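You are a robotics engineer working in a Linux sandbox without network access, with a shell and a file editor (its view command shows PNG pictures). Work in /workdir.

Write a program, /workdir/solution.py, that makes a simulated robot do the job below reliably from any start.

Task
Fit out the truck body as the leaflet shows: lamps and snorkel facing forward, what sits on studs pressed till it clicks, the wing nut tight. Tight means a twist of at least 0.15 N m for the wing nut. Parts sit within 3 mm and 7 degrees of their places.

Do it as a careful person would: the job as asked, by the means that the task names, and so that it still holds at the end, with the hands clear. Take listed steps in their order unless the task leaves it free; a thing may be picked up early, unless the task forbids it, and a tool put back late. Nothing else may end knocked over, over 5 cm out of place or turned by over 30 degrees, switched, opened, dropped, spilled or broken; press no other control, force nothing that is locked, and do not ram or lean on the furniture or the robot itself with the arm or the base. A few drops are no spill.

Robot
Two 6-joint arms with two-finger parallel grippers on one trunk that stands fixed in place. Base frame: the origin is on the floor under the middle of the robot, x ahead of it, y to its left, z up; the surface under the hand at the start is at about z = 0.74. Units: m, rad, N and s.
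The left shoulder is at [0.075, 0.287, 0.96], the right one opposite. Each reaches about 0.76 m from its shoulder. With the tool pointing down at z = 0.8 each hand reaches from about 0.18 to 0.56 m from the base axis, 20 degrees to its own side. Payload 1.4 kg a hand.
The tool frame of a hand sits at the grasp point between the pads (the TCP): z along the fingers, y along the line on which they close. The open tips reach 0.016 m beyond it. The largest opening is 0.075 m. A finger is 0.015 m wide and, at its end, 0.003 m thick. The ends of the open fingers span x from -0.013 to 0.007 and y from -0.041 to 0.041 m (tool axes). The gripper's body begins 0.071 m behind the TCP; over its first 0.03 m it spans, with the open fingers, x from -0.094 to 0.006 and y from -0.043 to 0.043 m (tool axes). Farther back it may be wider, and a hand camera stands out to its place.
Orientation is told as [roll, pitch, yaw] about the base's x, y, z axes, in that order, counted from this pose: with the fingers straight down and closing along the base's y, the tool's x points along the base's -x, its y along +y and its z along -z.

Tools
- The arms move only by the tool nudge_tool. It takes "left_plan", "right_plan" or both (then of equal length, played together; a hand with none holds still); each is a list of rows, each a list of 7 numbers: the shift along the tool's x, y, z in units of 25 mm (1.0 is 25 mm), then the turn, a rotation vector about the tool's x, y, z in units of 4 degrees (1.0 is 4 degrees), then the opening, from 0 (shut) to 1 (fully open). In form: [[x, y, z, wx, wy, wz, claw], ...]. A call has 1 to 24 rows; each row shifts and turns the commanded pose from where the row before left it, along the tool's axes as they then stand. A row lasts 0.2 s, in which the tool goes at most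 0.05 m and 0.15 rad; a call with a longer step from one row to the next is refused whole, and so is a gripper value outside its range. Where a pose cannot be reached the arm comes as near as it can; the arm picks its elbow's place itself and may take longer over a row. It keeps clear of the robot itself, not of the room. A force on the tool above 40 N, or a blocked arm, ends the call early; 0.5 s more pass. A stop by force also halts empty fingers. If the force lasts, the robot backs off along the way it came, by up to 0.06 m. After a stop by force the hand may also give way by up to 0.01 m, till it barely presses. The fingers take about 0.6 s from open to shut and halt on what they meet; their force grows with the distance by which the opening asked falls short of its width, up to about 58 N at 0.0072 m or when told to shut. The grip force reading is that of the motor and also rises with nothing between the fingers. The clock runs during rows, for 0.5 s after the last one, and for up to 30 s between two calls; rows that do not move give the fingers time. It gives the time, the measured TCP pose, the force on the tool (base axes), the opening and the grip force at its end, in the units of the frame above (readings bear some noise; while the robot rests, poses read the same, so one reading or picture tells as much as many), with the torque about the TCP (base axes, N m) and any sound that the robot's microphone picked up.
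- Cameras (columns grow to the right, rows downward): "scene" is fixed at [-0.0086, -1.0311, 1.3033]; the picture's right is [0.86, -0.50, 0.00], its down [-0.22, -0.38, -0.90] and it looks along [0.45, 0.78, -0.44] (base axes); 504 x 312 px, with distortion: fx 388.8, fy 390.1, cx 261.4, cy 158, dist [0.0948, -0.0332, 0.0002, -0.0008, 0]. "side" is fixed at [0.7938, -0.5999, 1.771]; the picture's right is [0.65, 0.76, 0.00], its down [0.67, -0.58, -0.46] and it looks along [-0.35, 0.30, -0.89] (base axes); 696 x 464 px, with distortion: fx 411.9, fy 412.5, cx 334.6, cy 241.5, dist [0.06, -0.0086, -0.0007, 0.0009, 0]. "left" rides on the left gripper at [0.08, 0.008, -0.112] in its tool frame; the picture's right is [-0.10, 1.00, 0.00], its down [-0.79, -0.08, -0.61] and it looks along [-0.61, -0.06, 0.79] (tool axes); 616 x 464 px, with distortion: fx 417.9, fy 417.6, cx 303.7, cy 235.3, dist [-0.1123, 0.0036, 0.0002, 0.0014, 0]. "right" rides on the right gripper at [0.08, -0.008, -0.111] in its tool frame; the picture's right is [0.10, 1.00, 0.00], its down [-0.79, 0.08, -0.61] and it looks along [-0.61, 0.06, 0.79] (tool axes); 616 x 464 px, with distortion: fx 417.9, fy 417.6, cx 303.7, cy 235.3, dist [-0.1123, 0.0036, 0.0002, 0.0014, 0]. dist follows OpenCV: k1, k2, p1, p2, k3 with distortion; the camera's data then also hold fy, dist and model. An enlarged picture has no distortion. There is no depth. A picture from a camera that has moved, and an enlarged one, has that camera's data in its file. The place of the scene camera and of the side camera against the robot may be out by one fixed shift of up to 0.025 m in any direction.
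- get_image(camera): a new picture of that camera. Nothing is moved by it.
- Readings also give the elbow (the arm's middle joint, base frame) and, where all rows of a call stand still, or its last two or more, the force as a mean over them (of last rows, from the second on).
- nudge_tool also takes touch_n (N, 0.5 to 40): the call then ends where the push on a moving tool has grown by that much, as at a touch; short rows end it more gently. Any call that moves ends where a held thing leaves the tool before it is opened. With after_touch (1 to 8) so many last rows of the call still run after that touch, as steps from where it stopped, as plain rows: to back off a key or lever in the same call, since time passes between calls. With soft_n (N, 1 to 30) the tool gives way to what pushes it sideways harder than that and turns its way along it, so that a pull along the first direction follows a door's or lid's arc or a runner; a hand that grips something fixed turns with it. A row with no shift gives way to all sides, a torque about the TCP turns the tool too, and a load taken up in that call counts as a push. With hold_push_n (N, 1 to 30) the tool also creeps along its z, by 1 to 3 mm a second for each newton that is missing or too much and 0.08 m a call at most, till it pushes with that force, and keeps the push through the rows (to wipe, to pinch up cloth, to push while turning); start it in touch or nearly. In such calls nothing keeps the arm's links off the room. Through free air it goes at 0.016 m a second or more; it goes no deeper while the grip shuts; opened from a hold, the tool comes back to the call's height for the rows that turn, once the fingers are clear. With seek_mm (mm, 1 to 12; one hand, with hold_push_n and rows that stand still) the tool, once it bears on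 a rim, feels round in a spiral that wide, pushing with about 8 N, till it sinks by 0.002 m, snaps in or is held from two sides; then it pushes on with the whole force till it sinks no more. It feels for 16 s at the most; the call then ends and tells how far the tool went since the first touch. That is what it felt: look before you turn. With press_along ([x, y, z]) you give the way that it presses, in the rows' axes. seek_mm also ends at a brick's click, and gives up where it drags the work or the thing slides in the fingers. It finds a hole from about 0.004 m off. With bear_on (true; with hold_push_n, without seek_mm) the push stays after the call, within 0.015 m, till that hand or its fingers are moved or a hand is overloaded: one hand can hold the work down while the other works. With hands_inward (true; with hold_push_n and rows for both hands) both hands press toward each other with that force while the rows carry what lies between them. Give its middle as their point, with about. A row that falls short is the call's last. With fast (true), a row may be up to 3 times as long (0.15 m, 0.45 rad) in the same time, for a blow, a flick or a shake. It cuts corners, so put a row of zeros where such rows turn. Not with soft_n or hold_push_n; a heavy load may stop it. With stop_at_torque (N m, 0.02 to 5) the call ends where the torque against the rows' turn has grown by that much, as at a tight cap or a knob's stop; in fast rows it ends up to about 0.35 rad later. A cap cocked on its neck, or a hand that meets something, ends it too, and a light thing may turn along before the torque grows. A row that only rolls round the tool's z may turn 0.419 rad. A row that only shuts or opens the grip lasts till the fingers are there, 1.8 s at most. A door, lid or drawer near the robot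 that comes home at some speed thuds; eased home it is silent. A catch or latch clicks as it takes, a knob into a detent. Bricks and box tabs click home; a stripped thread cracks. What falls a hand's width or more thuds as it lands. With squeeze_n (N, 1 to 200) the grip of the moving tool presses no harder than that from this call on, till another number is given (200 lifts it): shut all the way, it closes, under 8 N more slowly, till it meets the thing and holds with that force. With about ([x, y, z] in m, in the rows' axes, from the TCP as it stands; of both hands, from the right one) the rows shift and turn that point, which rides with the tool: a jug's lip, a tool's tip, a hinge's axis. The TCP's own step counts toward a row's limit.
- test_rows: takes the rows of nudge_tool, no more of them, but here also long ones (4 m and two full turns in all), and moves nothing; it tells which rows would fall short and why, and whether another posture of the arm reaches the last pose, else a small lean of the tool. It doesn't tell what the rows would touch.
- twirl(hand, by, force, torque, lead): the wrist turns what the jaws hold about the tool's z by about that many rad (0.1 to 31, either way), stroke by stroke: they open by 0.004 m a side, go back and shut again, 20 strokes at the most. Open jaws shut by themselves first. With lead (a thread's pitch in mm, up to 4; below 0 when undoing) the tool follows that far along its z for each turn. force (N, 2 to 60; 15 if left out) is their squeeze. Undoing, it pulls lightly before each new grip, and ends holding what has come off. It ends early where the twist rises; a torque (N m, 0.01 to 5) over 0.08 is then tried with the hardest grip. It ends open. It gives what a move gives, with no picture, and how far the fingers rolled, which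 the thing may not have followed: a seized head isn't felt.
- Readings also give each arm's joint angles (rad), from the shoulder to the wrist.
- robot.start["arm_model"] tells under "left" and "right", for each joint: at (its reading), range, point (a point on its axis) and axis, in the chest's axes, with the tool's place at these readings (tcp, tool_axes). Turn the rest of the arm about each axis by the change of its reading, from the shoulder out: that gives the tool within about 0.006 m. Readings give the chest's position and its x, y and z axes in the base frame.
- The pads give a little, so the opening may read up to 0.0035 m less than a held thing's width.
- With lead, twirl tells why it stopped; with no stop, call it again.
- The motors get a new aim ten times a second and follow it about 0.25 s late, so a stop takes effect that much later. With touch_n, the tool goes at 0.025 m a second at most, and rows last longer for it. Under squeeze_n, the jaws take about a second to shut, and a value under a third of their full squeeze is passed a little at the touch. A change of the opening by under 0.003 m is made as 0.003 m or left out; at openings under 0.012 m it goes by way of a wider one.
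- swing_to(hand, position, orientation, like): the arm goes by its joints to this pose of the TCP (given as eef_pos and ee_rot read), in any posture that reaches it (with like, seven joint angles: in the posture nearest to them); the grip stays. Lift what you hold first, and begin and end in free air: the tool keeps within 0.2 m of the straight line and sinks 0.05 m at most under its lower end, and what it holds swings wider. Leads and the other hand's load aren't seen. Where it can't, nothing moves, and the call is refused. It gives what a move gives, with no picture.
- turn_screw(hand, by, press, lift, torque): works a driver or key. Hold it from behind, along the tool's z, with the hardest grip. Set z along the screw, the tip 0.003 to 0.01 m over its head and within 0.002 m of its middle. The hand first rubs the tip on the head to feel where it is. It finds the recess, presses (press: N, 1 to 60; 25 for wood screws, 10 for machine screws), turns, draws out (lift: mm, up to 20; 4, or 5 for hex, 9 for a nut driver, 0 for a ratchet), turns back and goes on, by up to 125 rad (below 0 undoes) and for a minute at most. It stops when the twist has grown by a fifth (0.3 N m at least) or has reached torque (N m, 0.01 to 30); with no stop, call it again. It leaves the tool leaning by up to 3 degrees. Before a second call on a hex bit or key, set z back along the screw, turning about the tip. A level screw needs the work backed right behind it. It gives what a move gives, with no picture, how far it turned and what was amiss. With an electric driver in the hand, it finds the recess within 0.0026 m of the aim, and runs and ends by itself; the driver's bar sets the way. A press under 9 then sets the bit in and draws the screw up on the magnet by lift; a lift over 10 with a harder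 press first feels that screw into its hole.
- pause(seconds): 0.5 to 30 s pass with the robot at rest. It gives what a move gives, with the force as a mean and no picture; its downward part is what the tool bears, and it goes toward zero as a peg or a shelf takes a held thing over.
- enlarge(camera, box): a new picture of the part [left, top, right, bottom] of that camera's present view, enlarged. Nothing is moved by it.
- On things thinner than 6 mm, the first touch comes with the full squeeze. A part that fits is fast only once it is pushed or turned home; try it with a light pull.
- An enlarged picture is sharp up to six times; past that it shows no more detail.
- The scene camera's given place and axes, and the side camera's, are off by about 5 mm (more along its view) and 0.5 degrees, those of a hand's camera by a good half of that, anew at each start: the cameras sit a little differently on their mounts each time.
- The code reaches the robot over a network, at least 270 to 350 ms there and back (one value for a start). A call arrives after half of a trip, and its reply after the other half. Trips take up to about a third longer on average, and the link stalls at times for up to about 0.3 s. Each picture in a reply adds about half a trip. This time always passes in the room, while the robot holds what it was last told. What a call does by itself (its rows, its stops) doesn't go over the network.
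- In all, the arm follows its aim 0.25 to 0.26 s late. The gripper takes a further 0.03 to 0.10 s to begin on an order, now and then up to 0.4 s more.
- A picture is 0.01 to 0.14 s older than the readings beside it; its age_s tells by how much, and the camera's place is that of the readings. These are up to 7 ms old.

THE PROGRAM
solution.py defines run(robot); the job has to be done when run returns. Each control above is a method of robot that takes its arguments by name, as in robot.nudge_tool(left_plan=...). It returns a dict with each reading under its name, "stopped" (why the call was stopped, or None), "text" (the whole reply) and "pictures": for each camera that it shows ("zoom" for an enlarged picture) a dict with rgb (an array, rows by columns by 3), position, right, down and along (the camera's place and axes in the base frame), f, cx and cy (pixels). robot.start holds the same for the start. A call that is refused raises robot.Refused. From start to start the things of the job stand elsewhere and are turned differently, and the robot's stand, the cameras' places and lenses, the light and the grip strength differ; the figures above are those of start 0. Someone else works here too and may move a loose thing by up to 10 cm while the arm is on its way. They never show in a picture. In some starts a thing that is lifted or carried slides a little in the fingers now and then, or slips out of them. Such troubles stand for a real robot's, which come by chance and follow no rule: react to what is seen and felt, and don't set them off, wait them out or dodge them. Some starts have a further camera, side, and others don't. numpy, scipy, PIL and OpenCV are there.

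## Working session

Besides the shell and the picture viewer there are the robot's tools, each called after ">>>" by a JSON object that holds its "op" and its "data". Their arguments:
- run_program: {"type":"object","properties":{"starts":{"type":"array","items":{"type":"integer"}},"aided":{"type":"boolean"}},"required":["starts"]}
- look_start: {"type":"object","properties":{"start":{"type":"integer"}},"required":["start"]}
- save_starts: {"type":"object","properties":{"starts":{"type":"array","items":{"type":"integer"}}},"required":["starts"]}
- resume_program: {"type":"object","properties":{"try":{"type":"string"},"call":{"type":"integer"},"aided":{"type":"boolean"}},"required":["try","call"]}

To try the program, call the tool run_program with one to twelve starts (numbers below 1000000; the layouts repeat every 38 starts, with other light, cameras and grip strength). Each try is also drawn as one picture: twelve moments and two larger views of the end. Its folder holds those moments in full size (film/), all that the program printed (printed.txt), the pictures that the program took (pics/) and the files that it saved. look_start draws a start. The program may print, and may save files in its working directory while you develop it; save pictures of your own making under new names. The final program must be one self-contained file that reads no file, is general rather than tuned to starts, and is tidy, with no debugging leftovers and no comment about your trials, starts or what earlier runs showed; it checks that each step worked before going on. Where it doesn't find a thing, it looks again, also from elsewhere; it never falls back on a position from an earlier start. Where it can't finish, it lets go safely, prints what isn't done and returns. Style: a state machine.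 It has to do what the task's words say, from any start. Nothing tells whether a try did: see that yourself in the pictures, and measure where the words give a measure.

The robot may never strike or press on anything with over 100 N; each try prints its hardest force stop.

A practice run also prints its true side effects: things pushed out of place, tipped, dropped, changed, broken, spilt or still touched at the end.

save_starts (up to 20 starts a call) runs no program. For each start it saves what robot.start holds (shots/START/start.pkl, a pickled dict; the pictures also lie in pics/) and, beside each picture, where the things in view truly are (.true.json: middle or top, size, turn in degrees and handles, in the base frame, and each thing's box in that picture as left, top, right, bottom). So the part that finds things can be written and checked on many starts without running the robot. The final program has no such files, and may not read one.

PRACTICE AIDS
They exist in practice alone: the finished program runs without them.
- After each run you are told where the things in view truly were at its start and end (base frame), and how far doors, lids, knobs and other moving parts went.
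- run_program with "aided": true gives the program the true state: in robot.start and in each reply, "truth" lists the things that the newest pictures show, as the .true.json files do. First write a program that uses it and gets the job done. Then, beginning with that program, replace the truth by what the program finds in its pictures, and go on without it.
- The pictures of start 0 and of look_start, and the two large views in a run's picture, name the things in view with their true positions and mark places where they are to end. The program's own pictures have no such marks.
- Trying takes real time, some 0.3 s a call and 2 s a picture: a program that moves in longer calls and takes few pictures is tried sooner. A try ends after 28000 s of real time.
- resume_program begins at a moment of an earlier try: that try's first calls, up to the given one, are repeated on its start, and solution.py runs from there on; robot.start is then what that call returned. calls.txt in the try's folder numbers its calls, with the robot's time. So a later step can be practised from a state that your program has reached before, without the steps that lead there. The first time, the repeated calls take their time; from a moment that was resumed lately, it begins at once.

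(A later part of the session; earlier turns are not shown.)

```bash
cd /workdir; cat src/i_plan.py
```

```text
# ---------------------------------------------------------------- choosing hands, grasps and ways round

BACK_OFF = 0.04
GAZE = np.array([-0.61, 0, 0.79])  # of a hand's camera, in the tool's axes
ARMS_LENGTH = 0.57  # how far from its shoulder a hand works on the table with ease
REGRASP = 1.5  # what it costs to put a thing down and take it anew
BULKY = {'leaflet': 999, 'rack': 4, 'pallet': 1.5, 'tyre': 1.5, 'bull bar': 1.5}  # and to put some things aside
AWKWARD = {'board': 2, 'snorkel': 0.5, 'cooler': 0.5, 'nut': 0.3}  # how much the hardest steps count in placing the truck
WINGS = Pinch((0, 0, 0), Y, 36, ())  # the fingers' way round the nut's wings
ROUND_THE_NUT = Grasps(Grasp(WINGS, pose(rot_y(tilt * DEG) @ DOWN, 5.5 * MM * Z) @ shift(-0.016 * Z), abs(tilt) / 12) for tilt in (0, 6, -6, 12, -12))


@dataclasses.dataclass
class Move:
    """A thing, as turned by one of its twins, is taken to a place: on its base, or on the table if there is none."""
    thing: Thing
    twin: np.ndarray
    arm: Arm
    grasp: Grasp
    place: np.ndarray
    base: Thing = None
    origin: np.ndarray = None  # where on the table it came from


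def lean(tools):
    return np.arccos(np.clip(-tools[..., 2, 2], -1, 1))


def heading_of(place):
    return np.arctan2(place[1, 0], place[0, 0])


def slide(start, end, pitch):
    """Poses about so far apart that lead from one pose on the table to another."""
    step = np.r_[end[:3, 3] - start[:3, 3], vector_of(end[:3, :3] @ start[:3, :3].T)]
    count = 1 + int((norm(step[:3]) + 0.2 * norm(step[3:])) / pitch)
    return displaced(start, np.arange(1, count + 1)[:, None] / count * step)


def lies_on(thing, pallet):
    return clearance(placed(shift(-0.008 * Z) @ thing.pose, thing.solid.balls), [(pallet.solid, pallet.pose)], 0) < 0.004 and thing.middle[2] > PALLET_Z


def on_post(nut, truck):
    beside, above, tilt = nut.misfit(truck.pose @ seats_of(JOB[-1])[0])
    return nut.parent is truck and beside < 5 * MM and above < 11 * MM and tilt < 15 * DEG


def cheapest(options, costs):
    """The option with the least sum of costs. Each option's costs are worked out one by one, and only as long as it may win."""
    pending = [costs(option) for option in options]
    totals = np.array([next(terms) for terms in pending], float)
    while (term := next(pending[totals.argmin()], None)) is not None:
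        totals[totals.argmin()] += term
    return options[totals.argmin()]


def strain(arm, tools, rise, fine, force):
    """What it costs an arm to work at each of some tool poses: infinite where it cannot get there, back off and rise."""
    costs = np.full(len(tools), np.inf)
    rough, margins = backward(arm.hand, tools)
    near = np.flatnonzero(margins > -0.25)
    if len(near):
        at = displaced(tools[near], -arm.errors @ arm.effects(rough[near])[1])
        postures, margins = backward(arm.hand, np.stack([at, at @ shift(-0.025 * Z), shift(rise * Z) @ at], 1))
        margins = (margins + (0, 0.03, 0.03)).min(1)
        good = (margins > 0.06) & (np.abs(postures - postures[:, :1]).max((1, 2)) < 0.6)
        costs[near] = np.where(good, np.clip(1.3 - margins / 0.2, 0, None), np.inf)
        shy = np.minimum(shyness(at[good]), shyness(at[good] @ shift(-BACK_OFF * Z)) + 0.002)
        costs[near[good]] += np.where(shy > 0, np.clip(1.5 - shy / 0.01, 0, None), np.inf)
        elbow = np.maximum(postures[:, 0, 2] - BEND, 0.1)  # a stretched arm is unsteady
        costs[near] += np.where(elbow > 0.4, (0.62 / elbow) ** 3, np.inf) if fine else (0.35 / elbow) ** 2
        if fine:  # and a wrist far from over the work gives way to a push
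            points, axes, _ = chain(arm.hand, postures[:, 0])
            ways = np.cross(axes, at[:, None, :3, 3] - points)
            strongest = LONGEST_LEAD / norm((ways * ways[..., 2:] / STIFFNESS[:, None]).sum(1), axis=1)
            costs[near] += np.clip((np.abs(ways[:, 3:5, 2]).max(1) - 0.13) / 0.04, 0, None) + np.clip((force - strongest) / 4, 0, 2.5)
            costs[near] += np.clip((0.6 + at[:, 2, :3] @ GAZE) / 0.25, 0, 1.2)  # a camera that looks level shows little of the truck
    return costs + (lean(tools) / ((38 if fine else 70) * DEG)) ** 2


def tightness(spaces, places, obstacles):
    """What it costs to squeeze the hand in between other things."""
    room = clearance(placed(places, spaces), obstacles, TABLE_Z + 0.2 * MM, 0.003)
    return np.where(room > 0.6 * MM, 1 - room / 0.003, np.inf)


class Planner:
    def __init__(self, world):
        self.world, self.arms, self.random = world, list(world.arms.values()), np.random.default_rng(0)
        self.shunned = []   # arms and tool poses at which something went wrong
        self.reserved = []  # solids and poses where nothing may be put down
        self.stubborn = collections.Counter()  # how often each thing could not be put aside

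    def costs(self, grasps, places, obstacles, entry=None, force=0):
        """For each arm, pose and grasp, what it costs to take or leave a thing; with an entry, on studs that high, pushing with a force."""
        tools = (places[:, None] @ grasps.tools).reshape(-1, 4, 4)
        lowest = np.array([(grasps.sweeps @ np.float32([*place[2, :3], -1])).min(1) + place[2, 3] for place in places]).ravel()
        costs, which = np.full((len(self.arms), len(tools)), np.inf), np.flatnonzero((lean(tools) < 75 * DEG) & (lowest > TABLE_Z))
        for row, arm in zip(costs, self.arms):
            row[which] = strain(arm, tools[which], 0.015 + (entry or 0) * MM, entry is not None, force)
        which = np.flatnonzero(np.isfinite(costs).any(0))
        if len(which):
            costs[:, which] += tightness(grasps.sweeps[which % len(grasps)], places[which // len(grasps)], obstacles)
        for row, arm in zip(costs, self.arms):
            which = np.flatnonzero(np.isfinite(row))
            if len(which):
                row[which[clearance(link_balls(arm.hand, backward(arm.hand, tools[which])[0]), obstacles[:-1]) < 0.012]] = np.inf
        for arm, tool in self.shunned:
            costs[self.arms.index(arm)] += 1.5 * np.exp(-(((tools - tool) / (0.6, 0.6, 0.6, 0.03)) ** 2).sum((1, 2)))
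        lopsided = np.array([grasp.pinch.lopsided and entry is not None for grasp in grasps])
        return costs.reshape(len(self.arms), len(places), len(grasps)) + 3 * REGRASP * lopsided

    def efforts(self, *task):
        """For each arm and grasp, the least of these costs, and at which pose that is."""
        costs = self.costs(*task)
        return costs.min(1), costs.argmin(1)

    def strokes(self, seat, obstacles):
        """The cost of the easiest stroke that turns the nut on, its arm, the tool's pose at its start, and its angle."""
        places, lengths = seat @ spins(24)[::-1], np.arange(7, 13)
        costs = self.costs(ROUND_THE_NUT, places, obstacles, 0) + ROUND_THE_NUT.costs
        costs = np.array([np.max([np.roll(costs, -k, 1) for k in range(length + 1)], 0) + (12 - length) / 4 for length in lengths])
        length, arm, start, grasp = np.unravel_index(costs.argmin(), costs.shape)
        return costs.min(), self.arms[arm], places[start] @ ROUND_THE_NUT.tools[grasp], lengths[length] * 15 * DEG

    def rough_grasps(self, thing):
        def feasible(tools):
            low = placed(tools, hand_balls(0.02)[::3]) @ (0, 0, 1, -1)
            return (low.min(1) > max(thing.bottom - 7 * MM, TABLE_Z - 3 * MM)) & (np.max([backward(hand, tools)[1] for hand in HANDS], 0) > -0.1)
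        return thing.kind.rough_grasps(thing.pose, feasible, self.random)

    def scattered(self, solid, lies, farthest=ARMS_LENGTH, both=False):
        """Poses of a solid all over the table, so far from a shoulder at most, or from both."""
        axes, low, high = self.world.table()
        spots = carry(axes, np.c_[self.random.uniform(low, high, (12000, 2)), np.zeros(12000)])
        reach = np.sort(from_shoulders(spots))
        spots = spots[(reach[:, 0] > 0.17) & (reach[:, int(both)] < farthest)]
        return resting(solid, turns(2, self.random.uniform(0, 2 * np.pi, len(spots))) @ np.array(lies)[self.random.integers(len(lies), size=len(spots))], spots)

    def around(self, solid, places):
        """Poses of a solid on the table that are close to some others."""
        places = np.array(places)[self.random.integers(len(places), size=400)]
        spots = places[:, :3, :3] @ solid.middle + places[:, :3, 3] + self.random.normal(0, 0.035, (len(places), 3))
        return resting(solid, turns(2, self.random.normal(0, 0.3, len(places))) @ places[:, :3, :3], spots)

    def free(self, kind, places, obstacles, count):
        """So many of some poses at which a kind of thing lies free on the table, each with what it costs if narrow, near the edge or unsteady."""
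        found = []
        for some in np.array_split(places, 1 + len(places) // 400):
            balls = placed(some, kind.solid.balls[:60])
            room, brink = clearance(balls, obstacles + self.reserved, 0, 0.035), self.world.inland(balls[..., :3]).min(1) + 0.3 * kind.solid.radius
            good = (brink > 0.025) & (room > 0.014)
            found += zip(some[good], (1 - room / 0.035 + (4 - brink / 0.016).clip(0) + 8 * bool(kind.rolls) * (some[:, 2, 2] < 0.5))[good])
            if len(found) >= count:
                break
        return found[:count]

    def route(self, things, final, direct=True):
        """The first move of the easiest way for one of some like things to a goal that costs each arm and grasp so much.

        The move has no place if it goes straight there."""
        kind, holding = things[0].kind, things[0].kind.grasps.costs
        takings, twins = map(np.array, zip(*[self.efforts(kind.grasps, thing.pose @ kind.twins, self.world.obstacles(thing), None if thing.parent is None else kind.entry)
                                             for thing in things]))
        leavings, places, further = [final], [None], np.zeros(1)
        totals = (takings + holding + final)[None] + (0 if direct else np.inf)
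        obstacles, lies = self.world.obstacles(*things[:len(things) == 1]), kind.leavings
        for turn in range(10):
            if totals.min() < (REGRASP + final.min() + 1 if turn % 3 or turn < 6 else np.inf) or not np.isfinite(final.min() + (turn > 1 and takings.min())):
                break
            best = [places[k] for k in np.argsort(totals.min((1, 2, 3))[1:])[:5] + 1 if np.isfinite(totals[k].min())]
            lies = lies + [settled(kind, thing.pose)[:3, :3] for thing in things] * (turn == 5)
            tries = self.around(kind.solid, best) if best and turn % 3 else self.scattered(kind.solid, lies, ARMS_LENGTH + 0.012 * turn, direct and turn % 2)
            for place, narrow in self.free(kind, tries, obstacles, 30 if best and turn else 60):
                leavings.append(self.efforts(kind.grasps, place[None], obstacles + self.reserved[-1:])[0] + narrow / 4)
                places.append(place)
            stack = np.array(leavings)
            hops = [((leaving + holding)[np.isfinite(leaving)] + stack[:, np.isfinite(leaving)]).min(1, initial=np.inf) for leaving in leavings]
            further = dijkstra(np.array(hops) + REGRASP, indices=0)
            totals = takings + holding + (stack + further[:, None, None])[:, None]
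            totals[0] += 0 if direct else np.inf
        where, which, arm, grasp = np.unravel_index(totals.argmin(), totals.shape)
        log('PLAN', things[0].name, 'direct', totals[0].min(), 'best', totals.min(), 'further', further[where], 'take', takings.min(), 'final', final.min(), len(places))  # dev
        if np.isfinite(totals.min()):
            return Move(things[which], kind.twins[twins[which, arm, grasp]], self.arms[arm], kind.grasps[grasp], places[where])
        stuck = [thing for thing, taking in zip(things, takings) if not np.isfinite(taking + np.array(leavings)[1:]).any()]
        if not stuck or not np.isfinite(final.min()):
            raise Trouble(f'no way to move the {things[0].name} was found')
        return self.rescue(stuck[self.random.integers(len(stuck))], holding + (np.array(leavings) + further[:, None, None]).min(0).clip(None, 12))

    def rescue(self, thing, onward):
        """A move that takes a thing, by any hold, to just over where it can be taken properly, by a grasp that costs little from there on."""
        grasps, obstacles = Grasps(self.rough_grasps(thing) + thing.kind.grasps), self.world.obstacles(thing)
        taking = self.efforts(grasps, thing.pose[None], obstacles)[0] + grasps.costs
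        if not np.isfinite(taking.min()):
            raise Trouble(f'no hold on the {thing.name} was found')
        best = taking.min(0).argsort()[:24]
        grasps, least, move = Grasps([grasps[k] for k in best]), np.inf, None
        tries = self.scattered(thing.solid, [settled(thing.kind, thing.pose)[:3, :3]], ARMS_LENGTH + 0.03)
        for count, (place, narrow) in enumerate(self.free(thing.kind, tries, obstacles, 600)):
            costs = taking[:, best] + self.efforts(grasps, shift(8 * MM * Z) @ place[None], obstacles)[0] + narrow
            if costs.min() < least:
                costs += (self.efforts(thing.kind.grasps, place @ thing.kind.twins, obstacles + self.reserved[-1:])[0] + onward).min() - onward.min()
            if costs.min() < least:
                least, (arm, grasp) = costs.min(), np.unravel_index(costs.argmin(), costs.shape)
                move = Move(thing, np.eye(4), self.arms[arm], grasps[grasp], place)
            if move and count > 150:
                break
        log('PLAN rescue', thing.name, taking.min(), least)  # dev
        if not move:
            raise Trouble(f'no free place for the {thing.name} was found')
        return move

    def bring(self, things, goals, base=None):
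        """The next move that takes one of some like things to one of some poses on a base, or on the table."""
        kind, riders = things[0].kind, [thing for thing in things if thing.parent is not None or base is None]
        final, goal = self.efforts(kind.grasps, goals if base is None else base.pose @ goals, self.world.obstacles(*riders), base and kind.entry, kind.push)
        move = self.route(riders or things, final)
        if move.place is None:
            move.place, move.base = goals[goal[self.arms.index(move.arm), kind.grasps.index(move.grasp)]], base
        return move

    def homeward(self, thing):
        """The next move that takes a thing back to about where it stood."""
        steps = np.array(list(itertools.product((0, -0.02, 0.02), (0, -0.02, 0.02), [0], [0], [0], (0, -0.33, 0.33))))
        places = displaced(thing.home, steps[np.abs(steps).sum(1).argsort()])
        room = clearance(placed(places, thing.solid.balls), self.world.obstacles(thing), 0, 0.01)
        return self.bring([thing], (places[room > room.max() - 0.003][:, None] @ thing.kind.twins).reshape(-1, 4, 4))

    def aside(self, thing, berth):
        """A move that takes a thing off the reserved part of the table, to where it is handy later on."""
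        steps = [step for step in JOB if step.name == thing.name]
        ends = berth @ seats_on_truck(steps[0]) if steps else thing.home[None]
        around = [(KINDS['truck'].solid, berth)] * len(steps[:1]) + [STAND]
        return self.route([thing], self.efforts(thing.kind.grasps, ends, around, thing.kind.entry)[0].clip(None, 3), False)

    # -------- the truck's place

    def lane(self, truck, berth):
        """The space that the truck crosses on its way to a pose."""
        return [(KINDS['berth'].solid, place) for place in slide(truck.pose, berth, 0.03)]

    def in_lane(self, truck, berth):
        """The loose things that the truck would come close to: what lies on another first, then the biggest."""
        lane, loose = self.lane(truck, berth), [thing for thing in self.world.things if thing.parent is None and thing is not truck]
        found = [thing for thing in loose if clearance(placed(thing.pose, thing.solid.balls), lane, 0) < (0.002 if thing.name == 'leaflet' else 0.012)]
        above = [thing for thing in loose if any(one.name == 'pallet' and lies_on(thing, one) for one in found)]
        return above + sorted([thing for thing in found if thing not in above], key=lambda thing: -thing.solid.radius)

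    def load(self, truck, place):
        """The truck and what is on it, were it at another pose."""
        return [(thing.solid, place @ inv(truck.pose) @ thing.pose) for thing in self.world.things if thing.rides_on(truck)]

    def eases(self, truck):
        """For each loose part, a function that tells what it costs to take it beside some solids in the truck's stead."""
        def ease(thing, rough, solids):
            obstacles = solids + self.world.obstacles(thing, truck)
            least = self.efforts(thing.kind.grasps, thing.pose @ thing.kind.twins, obstacles)[0].min()
            if np.isfinite(least) or not rough():
                return least
            return REGRASP + (self.efforts(rough(), thing.pose[None], obstacles)[0] + rough().costs).min()
        return {thing: functools.partial(ease, thing, functools.cache(functools.partial(self.rough_grasps, thing)))
                for thing in self.world.things if thing.parent is None and any(step.name == thing.name for step in JOB)}

    def reach(self, step, place, urgency):
        """What a step costs with the truck at a pose; more for an arm to which the parts must be passed."""
        kind, obstacles = KINDS[step.name], built(place, JOB[:JOB.index(step)]) + [STAND]
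        if step.name == 'nut':
            return self.strokes(place @ seats_of(step)[0], obstacles)[0]
        loose = np.reshape([thing.middle for thing in self.world.named(step.name) if thing.parent is None], (-1, 3))
        passing = REGRASP * urgency ** 2 * (from_shoulders(loose) > ARMS_LENGTH).any(0)
        return (self.efforts(kind.grasps, place @ seats_on_truck(step), obstacles, kind.entry, kind.push)[0].min(1) + passing).min()

    def berth(self, truck, steps, urgency):
        """A pose for the truck, and the things to be moved first since they are in its way or would be hemmed in there.

        The pose frees parts that cannot be taken now, or else suits the next of some steps and the hardest ones."""
        def costs(place):
            yield -REGRASP if place is here else 3 * gap(here, place)[0] + \
                sum(BULKY.get(thing.name, 0.5) + 3 * self.stubborn[thing] ** 2 for thing in self.in_lane(truck, place))
            yield from (weight * min(self.reach(step, place, urgency if step is steps[0] else 1), 8) for step, weight in weights.items() if weight)
            yield from (weight * min(eases[thing](self.load(truck, place)), 60) for thing, weight in wedged.items() if weight)
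        here, heading, eases = truck.pose, heading_of(truck.pose), self.eases(truck)
        weights = {step: AWKWARD.get(step.name, 0) for step in steps}
        weights[steps[0]] = urgency * max(weights[steps[0]], 1)
        now = {thing: ease(self.load(truck, here)) for thing, ease in eases.items()}
        wedged = {thing: (urgency - 1) * (thing.name == steps[0].name) if np.isfinite(now[thing]) else 1 for thing in eases}
        turned = rot_z(np.sign(heading) * np.clip(abs(heading), 85 * DEG, 95 * DEG))
        berth = cheapest([here] + [pose(turned, (x, y, TABLE_Z)) for x in np.arange(0.38, 0.49, 0.02) for y in np.arange(-0.24, 0.25, 0.04)], costs)
        berth = berth if apart(here, berth, 0.02, 6 * DEG) else here
        blockers = [] if berth is here else self.in_lane(truck, berth)
        hemmed = [thing for thing, ease in eases.items() if thing not in blockers and self.stubborn[thing] < 2 and
                  ease(self.load(truck, berth) if thing.name == 'rack' else built(berth, JOB)) > now[thing] + 2 * REGRASP]
        return berth, blockers + hemmed

    def tow(self, truck, berth):
        """A move that slides the truck to a pose, or as far toward it as one hold allows."""
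        grasps, places = truck.kind.grasps, np.array(slide(truck.pose, berth, 0.03))
        costs = [self.efforts(grasps, place[None], self.load(truck, place) + [STAND])[0] for place in places]
        costs = np.maximum.accumulate(np.maximum(costs, self.efforts(grasps, truck.pose[None], self.world.obstacles())[0]))
        costs += grasps.costs + (lean(grasps.tools) / (30 * DEG)) ** 4
        costs[:-1] += 3 + np.arange(len(places) - 1)[::-1, None, None] / 10
        log('PLAN tow', costs.min((1, 2)))  # dev
        if not np.isfinite(costs.min()):
            raise Trouble('no hold on the truck was found')
        far, arm, grasp = np.unravel_index(costs.argmin(), costs.shape)
        return Move(truck, np.eye(4), self.arms[arm], grasps[grasp], places[far])

    def way_out(self, move):
        """A place on the table for what a hand holds, as it now lies in the fingers."""
        thing, grasps = move.thing, Grasps([Grasp(move.grasp.pinch, inv(move.thing.local))])
        obstacles = self.world.obstacles(thing)
        free = self.free(thing.kind, self.scattered(thing.solid, thing.kind.leavings), obstacles, 200)
        costs = np.array([narrow + self.efforts(grasps, place[None], obstacles)[0][self.arms.index(move.arm), 0] for place, narrow in free])
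        if np.isfinite(costs.min(initial=np.inf)):
            return free[costs.argmin()][0]
        if move.origin is None:
            raise Trouble(f'no free place for the {thing.name} was found')
        return move.origin

    def poke(self, thing):
        """The arm, and its tool's pose on a thing, with which to press it home."""
        pokes = thing.kind.pokes
        costs = self.efforts(pokes, thing.pose[None], self.world.obstacles(), 0, thing.kind.push + 4)[0] + lean(pokes.tools) / (25 * DEG)
        if not np.isfinite(costs.min()):
            raise Trouble(f'the {thing.name} cannot be pressed')
        arm, which = np.unravel_index(costs.argmin(), costs.shape)
        return self.arms[arm], pokes.tools[which]
```

```bash
cd /workdir; sed -n 72,126p src/j_hands.py
```

```text
        arm.hold = arm.width

    def lift(self, arm, thing, grasp, height):
        """Lifts what the fingers have shut on, and sees how it lies in them."""
        start, base = arm.pose, thing.parent
        self.world.hand_over(thing, arm)
        arm.held = thing
        if not grasp.rough:
            about = adjoint(inv(thing.local) @ shift(carry(thing.local, np.multiply(grasp.pinch.point, MM))))
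            self.world.doubt(thing, about @ spread_of((0.5, 3, 0.5), (3, 2, 3)) @ about.T)
            self.world.fuse(arm, thing, inv(grasp.tool), inv(about @ spread_of((100, 0.4, 100), (4, 90, 4)) @ about.T))
        self.driver.glide(arm, shift(height * Z) @ start, free=False)
        if arm.force[2] < -HEAVIEST:
            self.driver.glide(arm, start, free=False)
            self.release(arm, base)
            raise Trouble(f'the {thing.name} does not come off')
        if not grasp.rough:
            self.check_hold(arm)
        log('  in hand', step_of(thing.local @ grasp.tool) * UNITS, np.sqrt(np.diag(self.world.spread_between(arm, thing))) * UNITS)  # dev

    def check_hold(self, arm):
        if arm.emptied or self.sees(arm, arm.held, (3, 8)) is False:
            raise Trouble(f'the {arm.held.name} is not in the fingers as it should be')

    def release(self, arm, parent):
        thing, arm.held = arm.held, None
        self.world.hand_over(thing, parent)
        self.world.doubt(thing, spread_of(1.2, 1.5))
        self.back_off(arm)

    def back_off(self, arm):
        self.driver.grip(arm, max(arm.width + 8 * MM, 0.013))
        self.driver.glide(arm, arm.pose @ shift(-BACK_OFF * Z), free=False)

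    def tow(self, arm, truck, goal):
        """Slides the truck to a pose by the wall that the fingers have shut on."""
        hold, lead = inv(truck.pose) @ arm.pose, np.zeros(6)
        way = unit(goal[:3, 3] - truck.pose[:3, 3])
        for place in list(slide(truck.pose, goal, 0.015)) + [goal] * 2:
            q, before = arm.posture(displaced(place, lead) @ hold)[0], arm.pose
            aim = q + arm.leads(q, np.sign(q - arm.q)) + self.driver.offsets(arm, TOW * way, truck.pose[:3, 3])
            self.driver.bear(arm, np.linspace(arm.aim, aim, 6)[1:])
            turn = heading_of(arm.pose @ inv(before))
            truck.local = shift((arm.pose - before)[:3, 3] * (1, 1, 0) + before[:3, 3]) @ pose(rot_z(turn)) @ shift(-before[:3, 3]) @ truck.local
            self.world.doubt(truck, spread_about(truck.pose, arm.pose[:3, 3], (2, 2, 0.2), (0.2, 0.2, 1.5)))
            if arm.emptied:
                raise Trouble('the truck has slipped out of the fingers')
            self.watch(arm, [truck])
            miss = np.r_[(place - truck.pose)[:2, 3], 0, 0, 0, heading_of(place @ inv(truck.pose))]
            lead = (lead + 0.5 * miss).clip(-LONGEST_TOW, LONGEST_TOW)
            log('  tow', miss * UNITS, lead * UNITS, arm.force, truly(truck))  # dev
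        self.ease(arm)
        self.back_off(arm)
        self.world.lay(truck, self.world.cameras[arm.hand])
        self.confirm(arm, truck)
```

```bash
cd /workdir; cat src/f_world.py
```

```text
# ---------------------------------------------------------------- what is where: one Kalman filter over arms, cameras and things

def jaw(side, width):
    return [((corners + width / 2 / MM * Y) * (1, side, 1), paint, edges) for corners, paint, edges in finger()]


PALM, FINGERS = Shape(palm()), [Shape(jaw(side, 0)) for side in SIDES]


def spread_of(position, angle):
    """A covariance from standard deviations in mm and degrees."""
    return np.diag(np.r_[np.broadcast_to(position, 3) * MM, np.broadcast_to(angle, 3) * DEG] ** 2)


def spread_about(place, point, position, angle):
    """The same for turns about a point and along the world's axes, told in the axes of a pose."""
    change = adjoint(inv(place) @ shift(point))
    return change @ spread_of(position, angle) @ change.T


def resting(solid, rotation, spot, height=TABLE_Z):
    """The pose in which a solid lies on a level top with its middle over a spot."""
    bottom = (rotation[..., 2, :] @ solid.corners.T).min(-1, keepdims=True)
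    return poses(rotation, np.concatenate([spot[..., :2] - (rotation @ solid.middle)[..., :2], height - bottom], -1))


def settled(kind, place, height=TABLE_Z):
    """The nearest pose in which a thing can lie."""
    options = [(rest, place @ twin) for rest in kind.lies for twin in kind.twins]
    rest, turned = max(options, key=lambda option: option[0][2] @ option[1][2, :3])
    turn = turned[:3, :3] @ rest.T
    rotation = rot_z(np.arctan2(turn[1, 0] - turn[0, 1], turn[0, 0] + turn[1, 1])) @ rest @ turned[:3, :3].T @ place[:3, :3]
    return resting(kind.solid, rotation, carry(place, kind.solid.middle), height)


def lying_spread(solid, place, position, yaw, tilt=0.3):
    return spread_about(place, carry(place, solid.middle), (position, position, 0.2), (tilt, tilt, yaw))


class Frame:
    """An uncertain pose that rides on a parent: an arm, another frame, or the world (None)."""

    def __init__(self, world, parent, local, spread):
        self.parent, self.local, self.slots = parent, local, world.claim(self, spread)

    def correct(self, step):
        self.local = self.local @ pose_of(step)

    @property
    def pose(self):
        return self.local if self.parent is None else self.parent.pose @ self.local

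    def slopes(self, size):
        slopes = np.zeros((6, size)) if self.parent is None else adjoint(inv(self.local)) @ self.parent.slopes(size)
        slopes[:, self.slots] += np.eye(6)
        return slopes


class Thing(Frame):
    def __init__(self, world, name, local):
        super().__init__(world, None, local, spread_of(100, 30))
        self.name, self.kind, self.solid = name, KINDS[name], KINDS[name].solid
        self.home, self.faith = local, 0  # how much speaks for its facing the way it is thought to
        world.things.append(self)

    @property
    def middle(self):
        return carry(self.pose, self.solid.middle)

    @property
    def bottom(self):
        return carry(self.pose, self.solid.corners)[:, 2].min()

    @property
    def foot(self):
        return self.kind.feet(self.pose).mean(0)

    def misfit(self, seat):
        """How far the worst of its pegs is beside and above its place at a pose, and by what angle it leans."""
        misses = self.kind.feet(self.pose) - self.kind.feet(seat)
        return norm(misses[:, :2], axis=1).max(), misses[:, 2].max(), np.arccos(np.clip(self.pose[2, 2], -1, 1))

    def rides_on(self, frame):
        return self is frame or self.parent is frame or (isinstance(self.parent, Thing) and self.parent.rides_on(frame))


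class Camera(Frame):
    def __init__(self, world, name, picture, arm):
        self.name, self.gain, self.lens = name, None, {key: picture[key] for key in ('f', 'cx', 'cy')}
        self.size = np.array(np.shape(picture['rgb'])[1::-1])
        self.given = camera_pose(picture) if arm is None else inv(arm.read) @ camera_pose(picture)
        super().__init__(world, arm, self.given, spread_of(16, 0.6) if arm is None else spread_of(2.5, 0.3))

    def view(self, picture):
        view = View(picture, self.gain)
        view.camera, self.gain = self, view.gain
        view.offset = inv(self.given if self.parent is None else self.parent.read @ self.given) @ camera_pose(picture)
        return view

    def pixels(self, points):
        return points[..., :2] / np.maximum(points[..., 2:], 1e-3) * self.lens['f'] + (self.lens['cx'], self.lens['cy'])


class Arm:
    """An arm's readings, and how its tool truly lies off them: by joint offsets, play, a tilt, a shift and a wandering rest."""
    DOUBTS = np.r_[0.012, 0.012, 0.02, 0.03, 0.03, 0.03, [0.0015] * 6, [0.004] * 3, [0.018] * 3, [0.0013] * 3, [0.004] * 3]

    def __init__(self, world, hand, reply):
        self.hand, self.errors, self.slots = hand, np.zeros(len(self.DOUBTS)), world.claim(self, np.diag(self.DOUBTS ** 2))
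        self.q, self.play = read_posture(reply, hand), np.zeros(6)
        self.aim, self.learnt, self.opening, self.adrift = self.q, np.zeros((2, 6)), OPEN, True
        self.held, self.hold = None, 0.0
        self.note(reply)

    def note(self, reply):
        """Takes in the readings and tells how far the joints went."""
        self.read, self.width = read_pose(reply, self.hand), reply[self.hand + '_width']
        self.force = np.array(reply.get(self.hand + '_mean force', reply[self.hand + '_ft_force']))
        self.moment = np.array(reply[self.hand + '_moment'])
        before, self.q = self.q, read_posture(reply, self.hand)
        self.play = (self.play + (self.q - before) / 0.002).clip(-1, 1)
        return norm(self.q - before)

    @property
    def emptied(self):
        return self.width < 0.3 * self.hold

    def leads(self, q, ways):
        """How far each joint's aim must lead to move it one way (1, -1) against its friction, or to leave it at ease (0)."""
        reach = UPPER_ARM * np.sin(q[1]) + FOREARM * np.sin(q[1] + q[2] - BEND)
        friction = np.array([0.006, max(0.074 * reach - 0.006, 0.006), 0.013, 0.017, 0.017, 0.012])
        return ways * friction + ((1 + ways) * self.learnt[0] + (1 - ways) * self.learnt[1]) / 2

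    def aims(self, postures):
        """Aims that lead the joints through closely spaced postures, and the ways in which they last move."""
        at, ways, aims = self.q, np.zeros(6), []
        for q in postures:
            at, ways = q, np.where(np.abs(q - at) > 1e-5, np.sign(q - at), ways)
            aims.append(q + self.leads(q, ways))
        return aims, ways

    def learn(self, wanted, ways):
        self.learnt += 0.35 * np.array([ways > 0, ways < 0]) * (wanted - self.q).clip(-0.015, 0.015)
        self.learnt = 0.97 * self.learnt.clip(-0.04, 0.04)

    def correct(self, step):
        self.errors = self.errors + step

    def effects(self, q):
        """The tool's pose as read, and the shift and turn (world axes) that each error gives it."""
        points, axes, tool = chain(self.hand, q)
        joints = np.concatenate([np.cross(axes, tool[..., None, :3, 3] - points), axes], -1)
        plain = np.broadcast_to(np.eye(6), joints.shape)
        return tool, np.concatenate([joints, joints * self.play[:, None], plain, plain], -2)

    def tool(self, q):
        tool, effects = self.effects(q)
        return displaced(tool, self.errors @ effects)

    def posture(self, tool):
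        """The readings at which the tool truly has this pose, and their distance from the joints' limits."""
        q, margin = backward(self.hand, tool)
        for _ in range(3):
            q, margin = backward(self.hand, displaced(tool, -self.errors @ self.effects(q)[1]))
        return q, margin

    @property
    def pose(self):
        return self.tool(self.q)

    def slopes(self, size):
        slopes = np.zeros((6, size))
        slopes[:, self.slots] = adjoint(pose(self.pose[:3, :3].T)) @ self.effects(self.q)[1].T
        return slopes

    def balls(self):
        return np.vstack([placed(self.pose, hand_balls(self.width)), link_balls(self.hand, self.q)])


def displaced(tools, steps):
    spins = Rotation.from_rotvec(steps[..., 3:].reshape(-1, 3)).as_matrix().reshape(steps.shape[:-1] + (3, 3))
    return poses(spins @ tools[..., :3, :3], tools[..., :3, 3] + steps[..., :3])


class World:
    def __init__(self, start):
        self.spread, self.owners, self.things, self.lost = np.zeros((0, 0)), [], [], []
        self.arms = {hand: Arm(self, hand, start) for hand in HANDS}
        self.cameras = {name: Camera(self, name, picture, self.arms.get(name)) for name, picture in start['pictures'].items()}
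        self.grid, self.span = None, np.zeros((2, 2))

    def claim(self, owner, spread):
        first = len(self.spread)
        self.spread = block_diag(self.spread, spread)
        self.owners.append(owner)
        return slice(first, len(self.spread))

    def note(self, reply):
        for arm in self.arms.values():
            kept, rest = np.exp(-arm.note(reply) / 0.6), slice(arm.slots.stop - 6, arm.slots.stop)
            arm.errors[-6:] *= kept
            self.spread[rest] *= kept
            self.spread[:, rest] *= kept
            self.spread[rest, rest] += (1 - kept ** 2) * np.diag(arm.DOUBTS[-6:] ** 2)

    def doubt(self, frame, spread):
        self.spread[frame.slots, frame.slots] += spread

    def put(self, frame, parent, local, spread):
        """Forgets what was known of a frame and places it anew."""
        frame.parent, frame.local = parent, local
        self.spread[frame.slots], self.spread[:, frame.slots] = 0, 0
        self.doubt(frame, spread)

    def relabel(self, thing, twin):
        """Turns a thing's axes to others in which it is the same."""
        change, thing.local = adjoint(inv(twin)), thing.local @ twin
        self.spread[thing.slots] = change @ self.spread[thing.slots]
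        self.spread[:, thing.slots] = self.spread[:, thing.slots] @ change.T

    def lay(self, thing, camera, height=TABLE_Z, blur=2.5):
        """Takes a thing to have come to rest, within some mm of the line on which a camera now has it."""
        place = settled(thing.kind, thing.pose, height)
        self.put(thing, None, place, lying_spread(thing.solid, place, 100, 30, thing.kind.wobble))
        sight = np.r_[unit(thing.middle - camera.pose[:3, 3]) @ place[:3, :3], 0, 0, 0]
        spread = spread_about(place, thing.middle, blur, (90, 90, 3)) + 0.01 * np.outer(sight, sight)
        self.fuse(camera, thing, inv(camera.pose) @ place, inv(spread))

    def lose(self, thing):
        """Leaves a thing, and what rides on it, out of account till it is found again."""
        self.hand_over(thing, None)
        self.lost += [one for one in self.things if one.rides_on(thing)]
        self.things = [one for one in self.things if one not in self.lost]

    def admit(self, name, place):
        """A thing that has been found, for the first time or again."""
        known = [thing for thing in self.lost if thing.name == name and thing.parent is None]
        if not known:
            return Thing(self, name, place)
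        known[0].local = place
        self.things += [one for one in self.lost if one.rides_on(known[0])]
        self.lost = [one for one in self.lost if one not in self.things]
        return known[0]

    def between(self, base, frame):
        """The pose of a frame in another, and its slopes with all that is uncertain."""
        size = len(self.spread)
        if base is None:
            return frame.pose, frame.slopes(size)
        place = inv(base.pose) @ frame.pose
        return place, frame.slopes(size) - adjoint(inv(place)) @ base.slopes(size)

    def spread_between(self, base, frame):
        slopes = self.between(base, frame)[1]
        return slopes @ self.spread @ slopes.T

    def hand_over(self, frame, parent):
        """Lets a frame ride on another parent from now on."""
        frame.local, slopes = self.between(parent, frame)
        frame.parent = parent
        self.spread[frame.slots] = slopes @ self.spread
        self.spread[:, frame.slots] = self.spread @ slopes.T

    def fuse(self, base, frame, measured, information, pull=np.zeros(6)):
        """Takes in a measurement of a frame's pose in another."""
        total = np.zeros(len(self.spread))
        for _ in range(3):
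            place, slopes = self.between(base, frame)
            shared = self.spread @ slopes.T
            gain = shared @ inv(np.eye(6) + information @ slopes @ shared)
            step = gain @ (information @ (slopes @ total - step_of(inv(measured) @ place)) + pull) - total
            total += step
            for owner in self.owners:
                owner.correct(step[owner.slots])
        self.spread -= gain @ information @ shared.T
        self.spread = (self.spread + self.spread.T) / 2

    def obstacles(self, *left_out):
        things = self.things + [thing for thing in self.lost if thing.name == 'truck' or thing.parent is not None]
        solids = [(thing.solid, thing.pose) for thing in things if not any(thing.rides_on(frame) for frame in left_out)]
        return solids + [STAND]

    def named(self, name):
        return [thing for thing in self.things if thing.name == name]

    def table(self):
        """The table's axes, and the corners of a part of it that is sure: where its grid showed or things stood, and to both sides of the leaflet."""
        axes = self.grid.pose if self.grid else np.eye(4)
        feet = [carry(inv(axes) @ thing.home, thing.solid.corners[(thing.solid.corners @ thing.home[2, :3]).argsort()[:8]]) for thing in self.things]
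        sides = [carry(inv(axes), leaflet.middle) + 0.56 * side * Y for leaflet in self.named('leaflet') for side in SIDES]
        sure = np.vstack([np.vstack(feet + sides)[:, :2], self.span])
        return axes, sure.min(0), sure.max(0)

    def inland(self, points):
        """How far within that part some points are."""
        axes, low, high = self.table()
        flat = carry(inv(axes), points)[..., :2]
        return np.minimum(flat - low, high - flat).min(-1)

    # -------- pictures

    def scene(self, eye):
        """The things, then each hand's palm and two fingers, then the robot's stand, as a camera at this pose has them."""
        scene = [(thing.solid, thing.pose) for thing in self.things]
        for arm in self.arms.values():
            tool = arm.pose
            scene += [(PALM, tool)] + [(shape, tool @ shift(side * Y * arm.width / 2)) for shape, side in zip(FINGERS, SIDES)]
        return [(shape, inv(eye) @ place) for shape, place in scene] + [(KINDS['stand'].solid, inv(eye))]

    def expose(self, view):
        """Evens out the camera's exposure by the paints that the view should show."""
        eye = view.camera.pose @ view.offset
        pixels = view.size * (np.indices((24, 24)).reshape(2, -1).T + 0.5) / 24
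        rays = view.rays(pixels)
        _, which, _, paint, _ = cast(self.scene(eye), rays)
        spots = on_plane(inv(eye) @ shift(TABLE_Z * Z), rays)[:, :2]
        known = np.where(which < 0, (np.abs(spots - (0.5, -0.1)) < (0.25, 0.55)).all(1), which < len(self.things))
        weights = known / PAINT_SPREADS[paint, 0] ** 2 * np.where(PAINT_TONES[paint, 0] > 5, 1, 0.2)
        if known.sum() > 40:
            ratios = (np.exp(PAINT_TONES[paint, 0]) - 42) / (view.colours(pixels).sum(1) + 3)
            order = ratios.argsort()
            view.brighten(np.clip(ratios[order[np.searchsorted(weights[order].cumsum(), 0.4 * weights.sum())]], 0.5, 1.5))
            view.factor = ratios[order[np.searchsorted(weights[order].cumsum(), 0.4 * weights.sum())]]  # dev

    def accept(self, view, frame, match, floor, offset=np.eye(4)):
        """Fuses a match in a view, allowing for the faults of the model."""
        soften, change = inv(np.eye(6) + match.information @ floor), adjoint(inv(offset))
        self.fuse(view.camera, frame, view.offset @ match.place @ inv(offset),
                  change.T @ soften @ match.information @ change, change.T @ soften @ match.pull)

    def see_grid(self, view):
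        eye, floor = view.camera.pose @ view.offset, spread_of(0.2, 0.03)
        if self.grid is None:
            match = GridMatch(view, inv(eye) @ shift((0.45, 0, TABLE_Z)), spread_of((300, 300, 15), (4, 4, 30)), self.scene(eye))
            if match.quality < 0.5 or match.length < 100:
                return False
            found = eye @ match.place
            self.grid = Frame(self, None, pose(rot_z(vector_of(found[:3, :3])[2]), (*found[:2, 3], TABLE_Z)), spread_of((100, 100, 0), (0, 0, 20)))
        else:
            spread = self.spread_between(view.camera, self.grid) + spread_of(0.5, 0.1)
            match = GridMatch(view, inv(eye) @ self.grid.pose, spread, self.scene(eye))
            log('   grid', view.camera.name, match.quality, match.length, getattr(match, 'surprise', 0))  # dev
            if match.quality < 0.5 or match.length < 80 or match.surprise > 35:
                return False
            if max(spread[0, 0], spread[1, 1]) > (0.2 * PITCH) ** 2:  # one line may be taken for the next
                floor = spread_of((500, 500, 0.2), 0.03)
            else:
                self.span = np.sort(np.vstack([self.span, 0.98 * match.span]), 0)[[0, -1]]
        self.accept(view, self.grid, match, floor)
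        return True

    def see_fingers(self, view):
        """Sets a hand's camera right against the fingers that it shows, if they are wide open."""
        arm, floor = view.camera.parent, spread_of(0.3, 0.3)
        if arm.width < 0.04 or arm.held is not None:
            return
        jaws = Shape([piece for side in SIDES for piece in jaw(side, arm.width)])
        scene = [(shape, inv(view.camera.local @ view.offset)) for shape in (jaws, PALM)]
        spread = self.spread_between(view.camera, arm) + 4 * floor
        match = Match(view, scene, 0, spread, search(view, scene, 0, spread)[0])
        log('   finger', arm.hand, match.quality, match.length, match.surprise, (carry(view.camera.local @ view.offset @ match.place, 0.016 * Z) - 0.016 * Z) / MM)  # dev
        if match.quality > 0.55:
            self.accept(view, arm, match, floor)

    def see(self, view, thing, least=0.45):
        """Looks for a thing where it should be: True if it is there, False if not, None if it is out of sight."""
        scene, index = self.scene(view.camera.pose @ view.offset), self.things.index(thing)
        outline = Outline(view, scene, index, 150)
        if len(outline) < 12:
            return None
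        middle = outline.points.mean(0)
        flaw = 0.25 * MM / norm(outline.points.std(0))  # by this share the part of it that is in view may differ from its model
        sight = np.r_[middle - inv(scene[index][1])[:3, 3], 0, 0, 0]
        floor = spread_about(np.eye(4), middle, 0.15, np.hypot(0.05, flaw / DEG)) + flaw ** 2 * np.outer(sight, sight)
        spread = self.spread_between(view.camera, thing) + floor
        slopes = outline.slopes(view, scene[index][1])[1]
        wide = np.einsum('ni,ij,nj->n', slopes, spread, slopes).mean() > 2.5 ** 2
        guesses = [None] + ([search(view, scene, index, spread)[0]] if wide else [])
        match = max((Match(view, scene, index, spread, guess) for guess in guesses), key=lambda match: match.quality - 0.005 * match.surprise)
        log('   see', view.camera.name, thing.name, 'wide' * int(wide), match.quality, match.length / MM, match.surprise, step_of(inv(scene[index][1]) @ match.place) * UNITS)  # dev
        if match.length < min(1.2 * thing.solid.radius, 0.1):
            return None
        if match.quality < least or match.surprise > 30:
            return False
        self.accept(view, thing, match, floor)
        return True
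```

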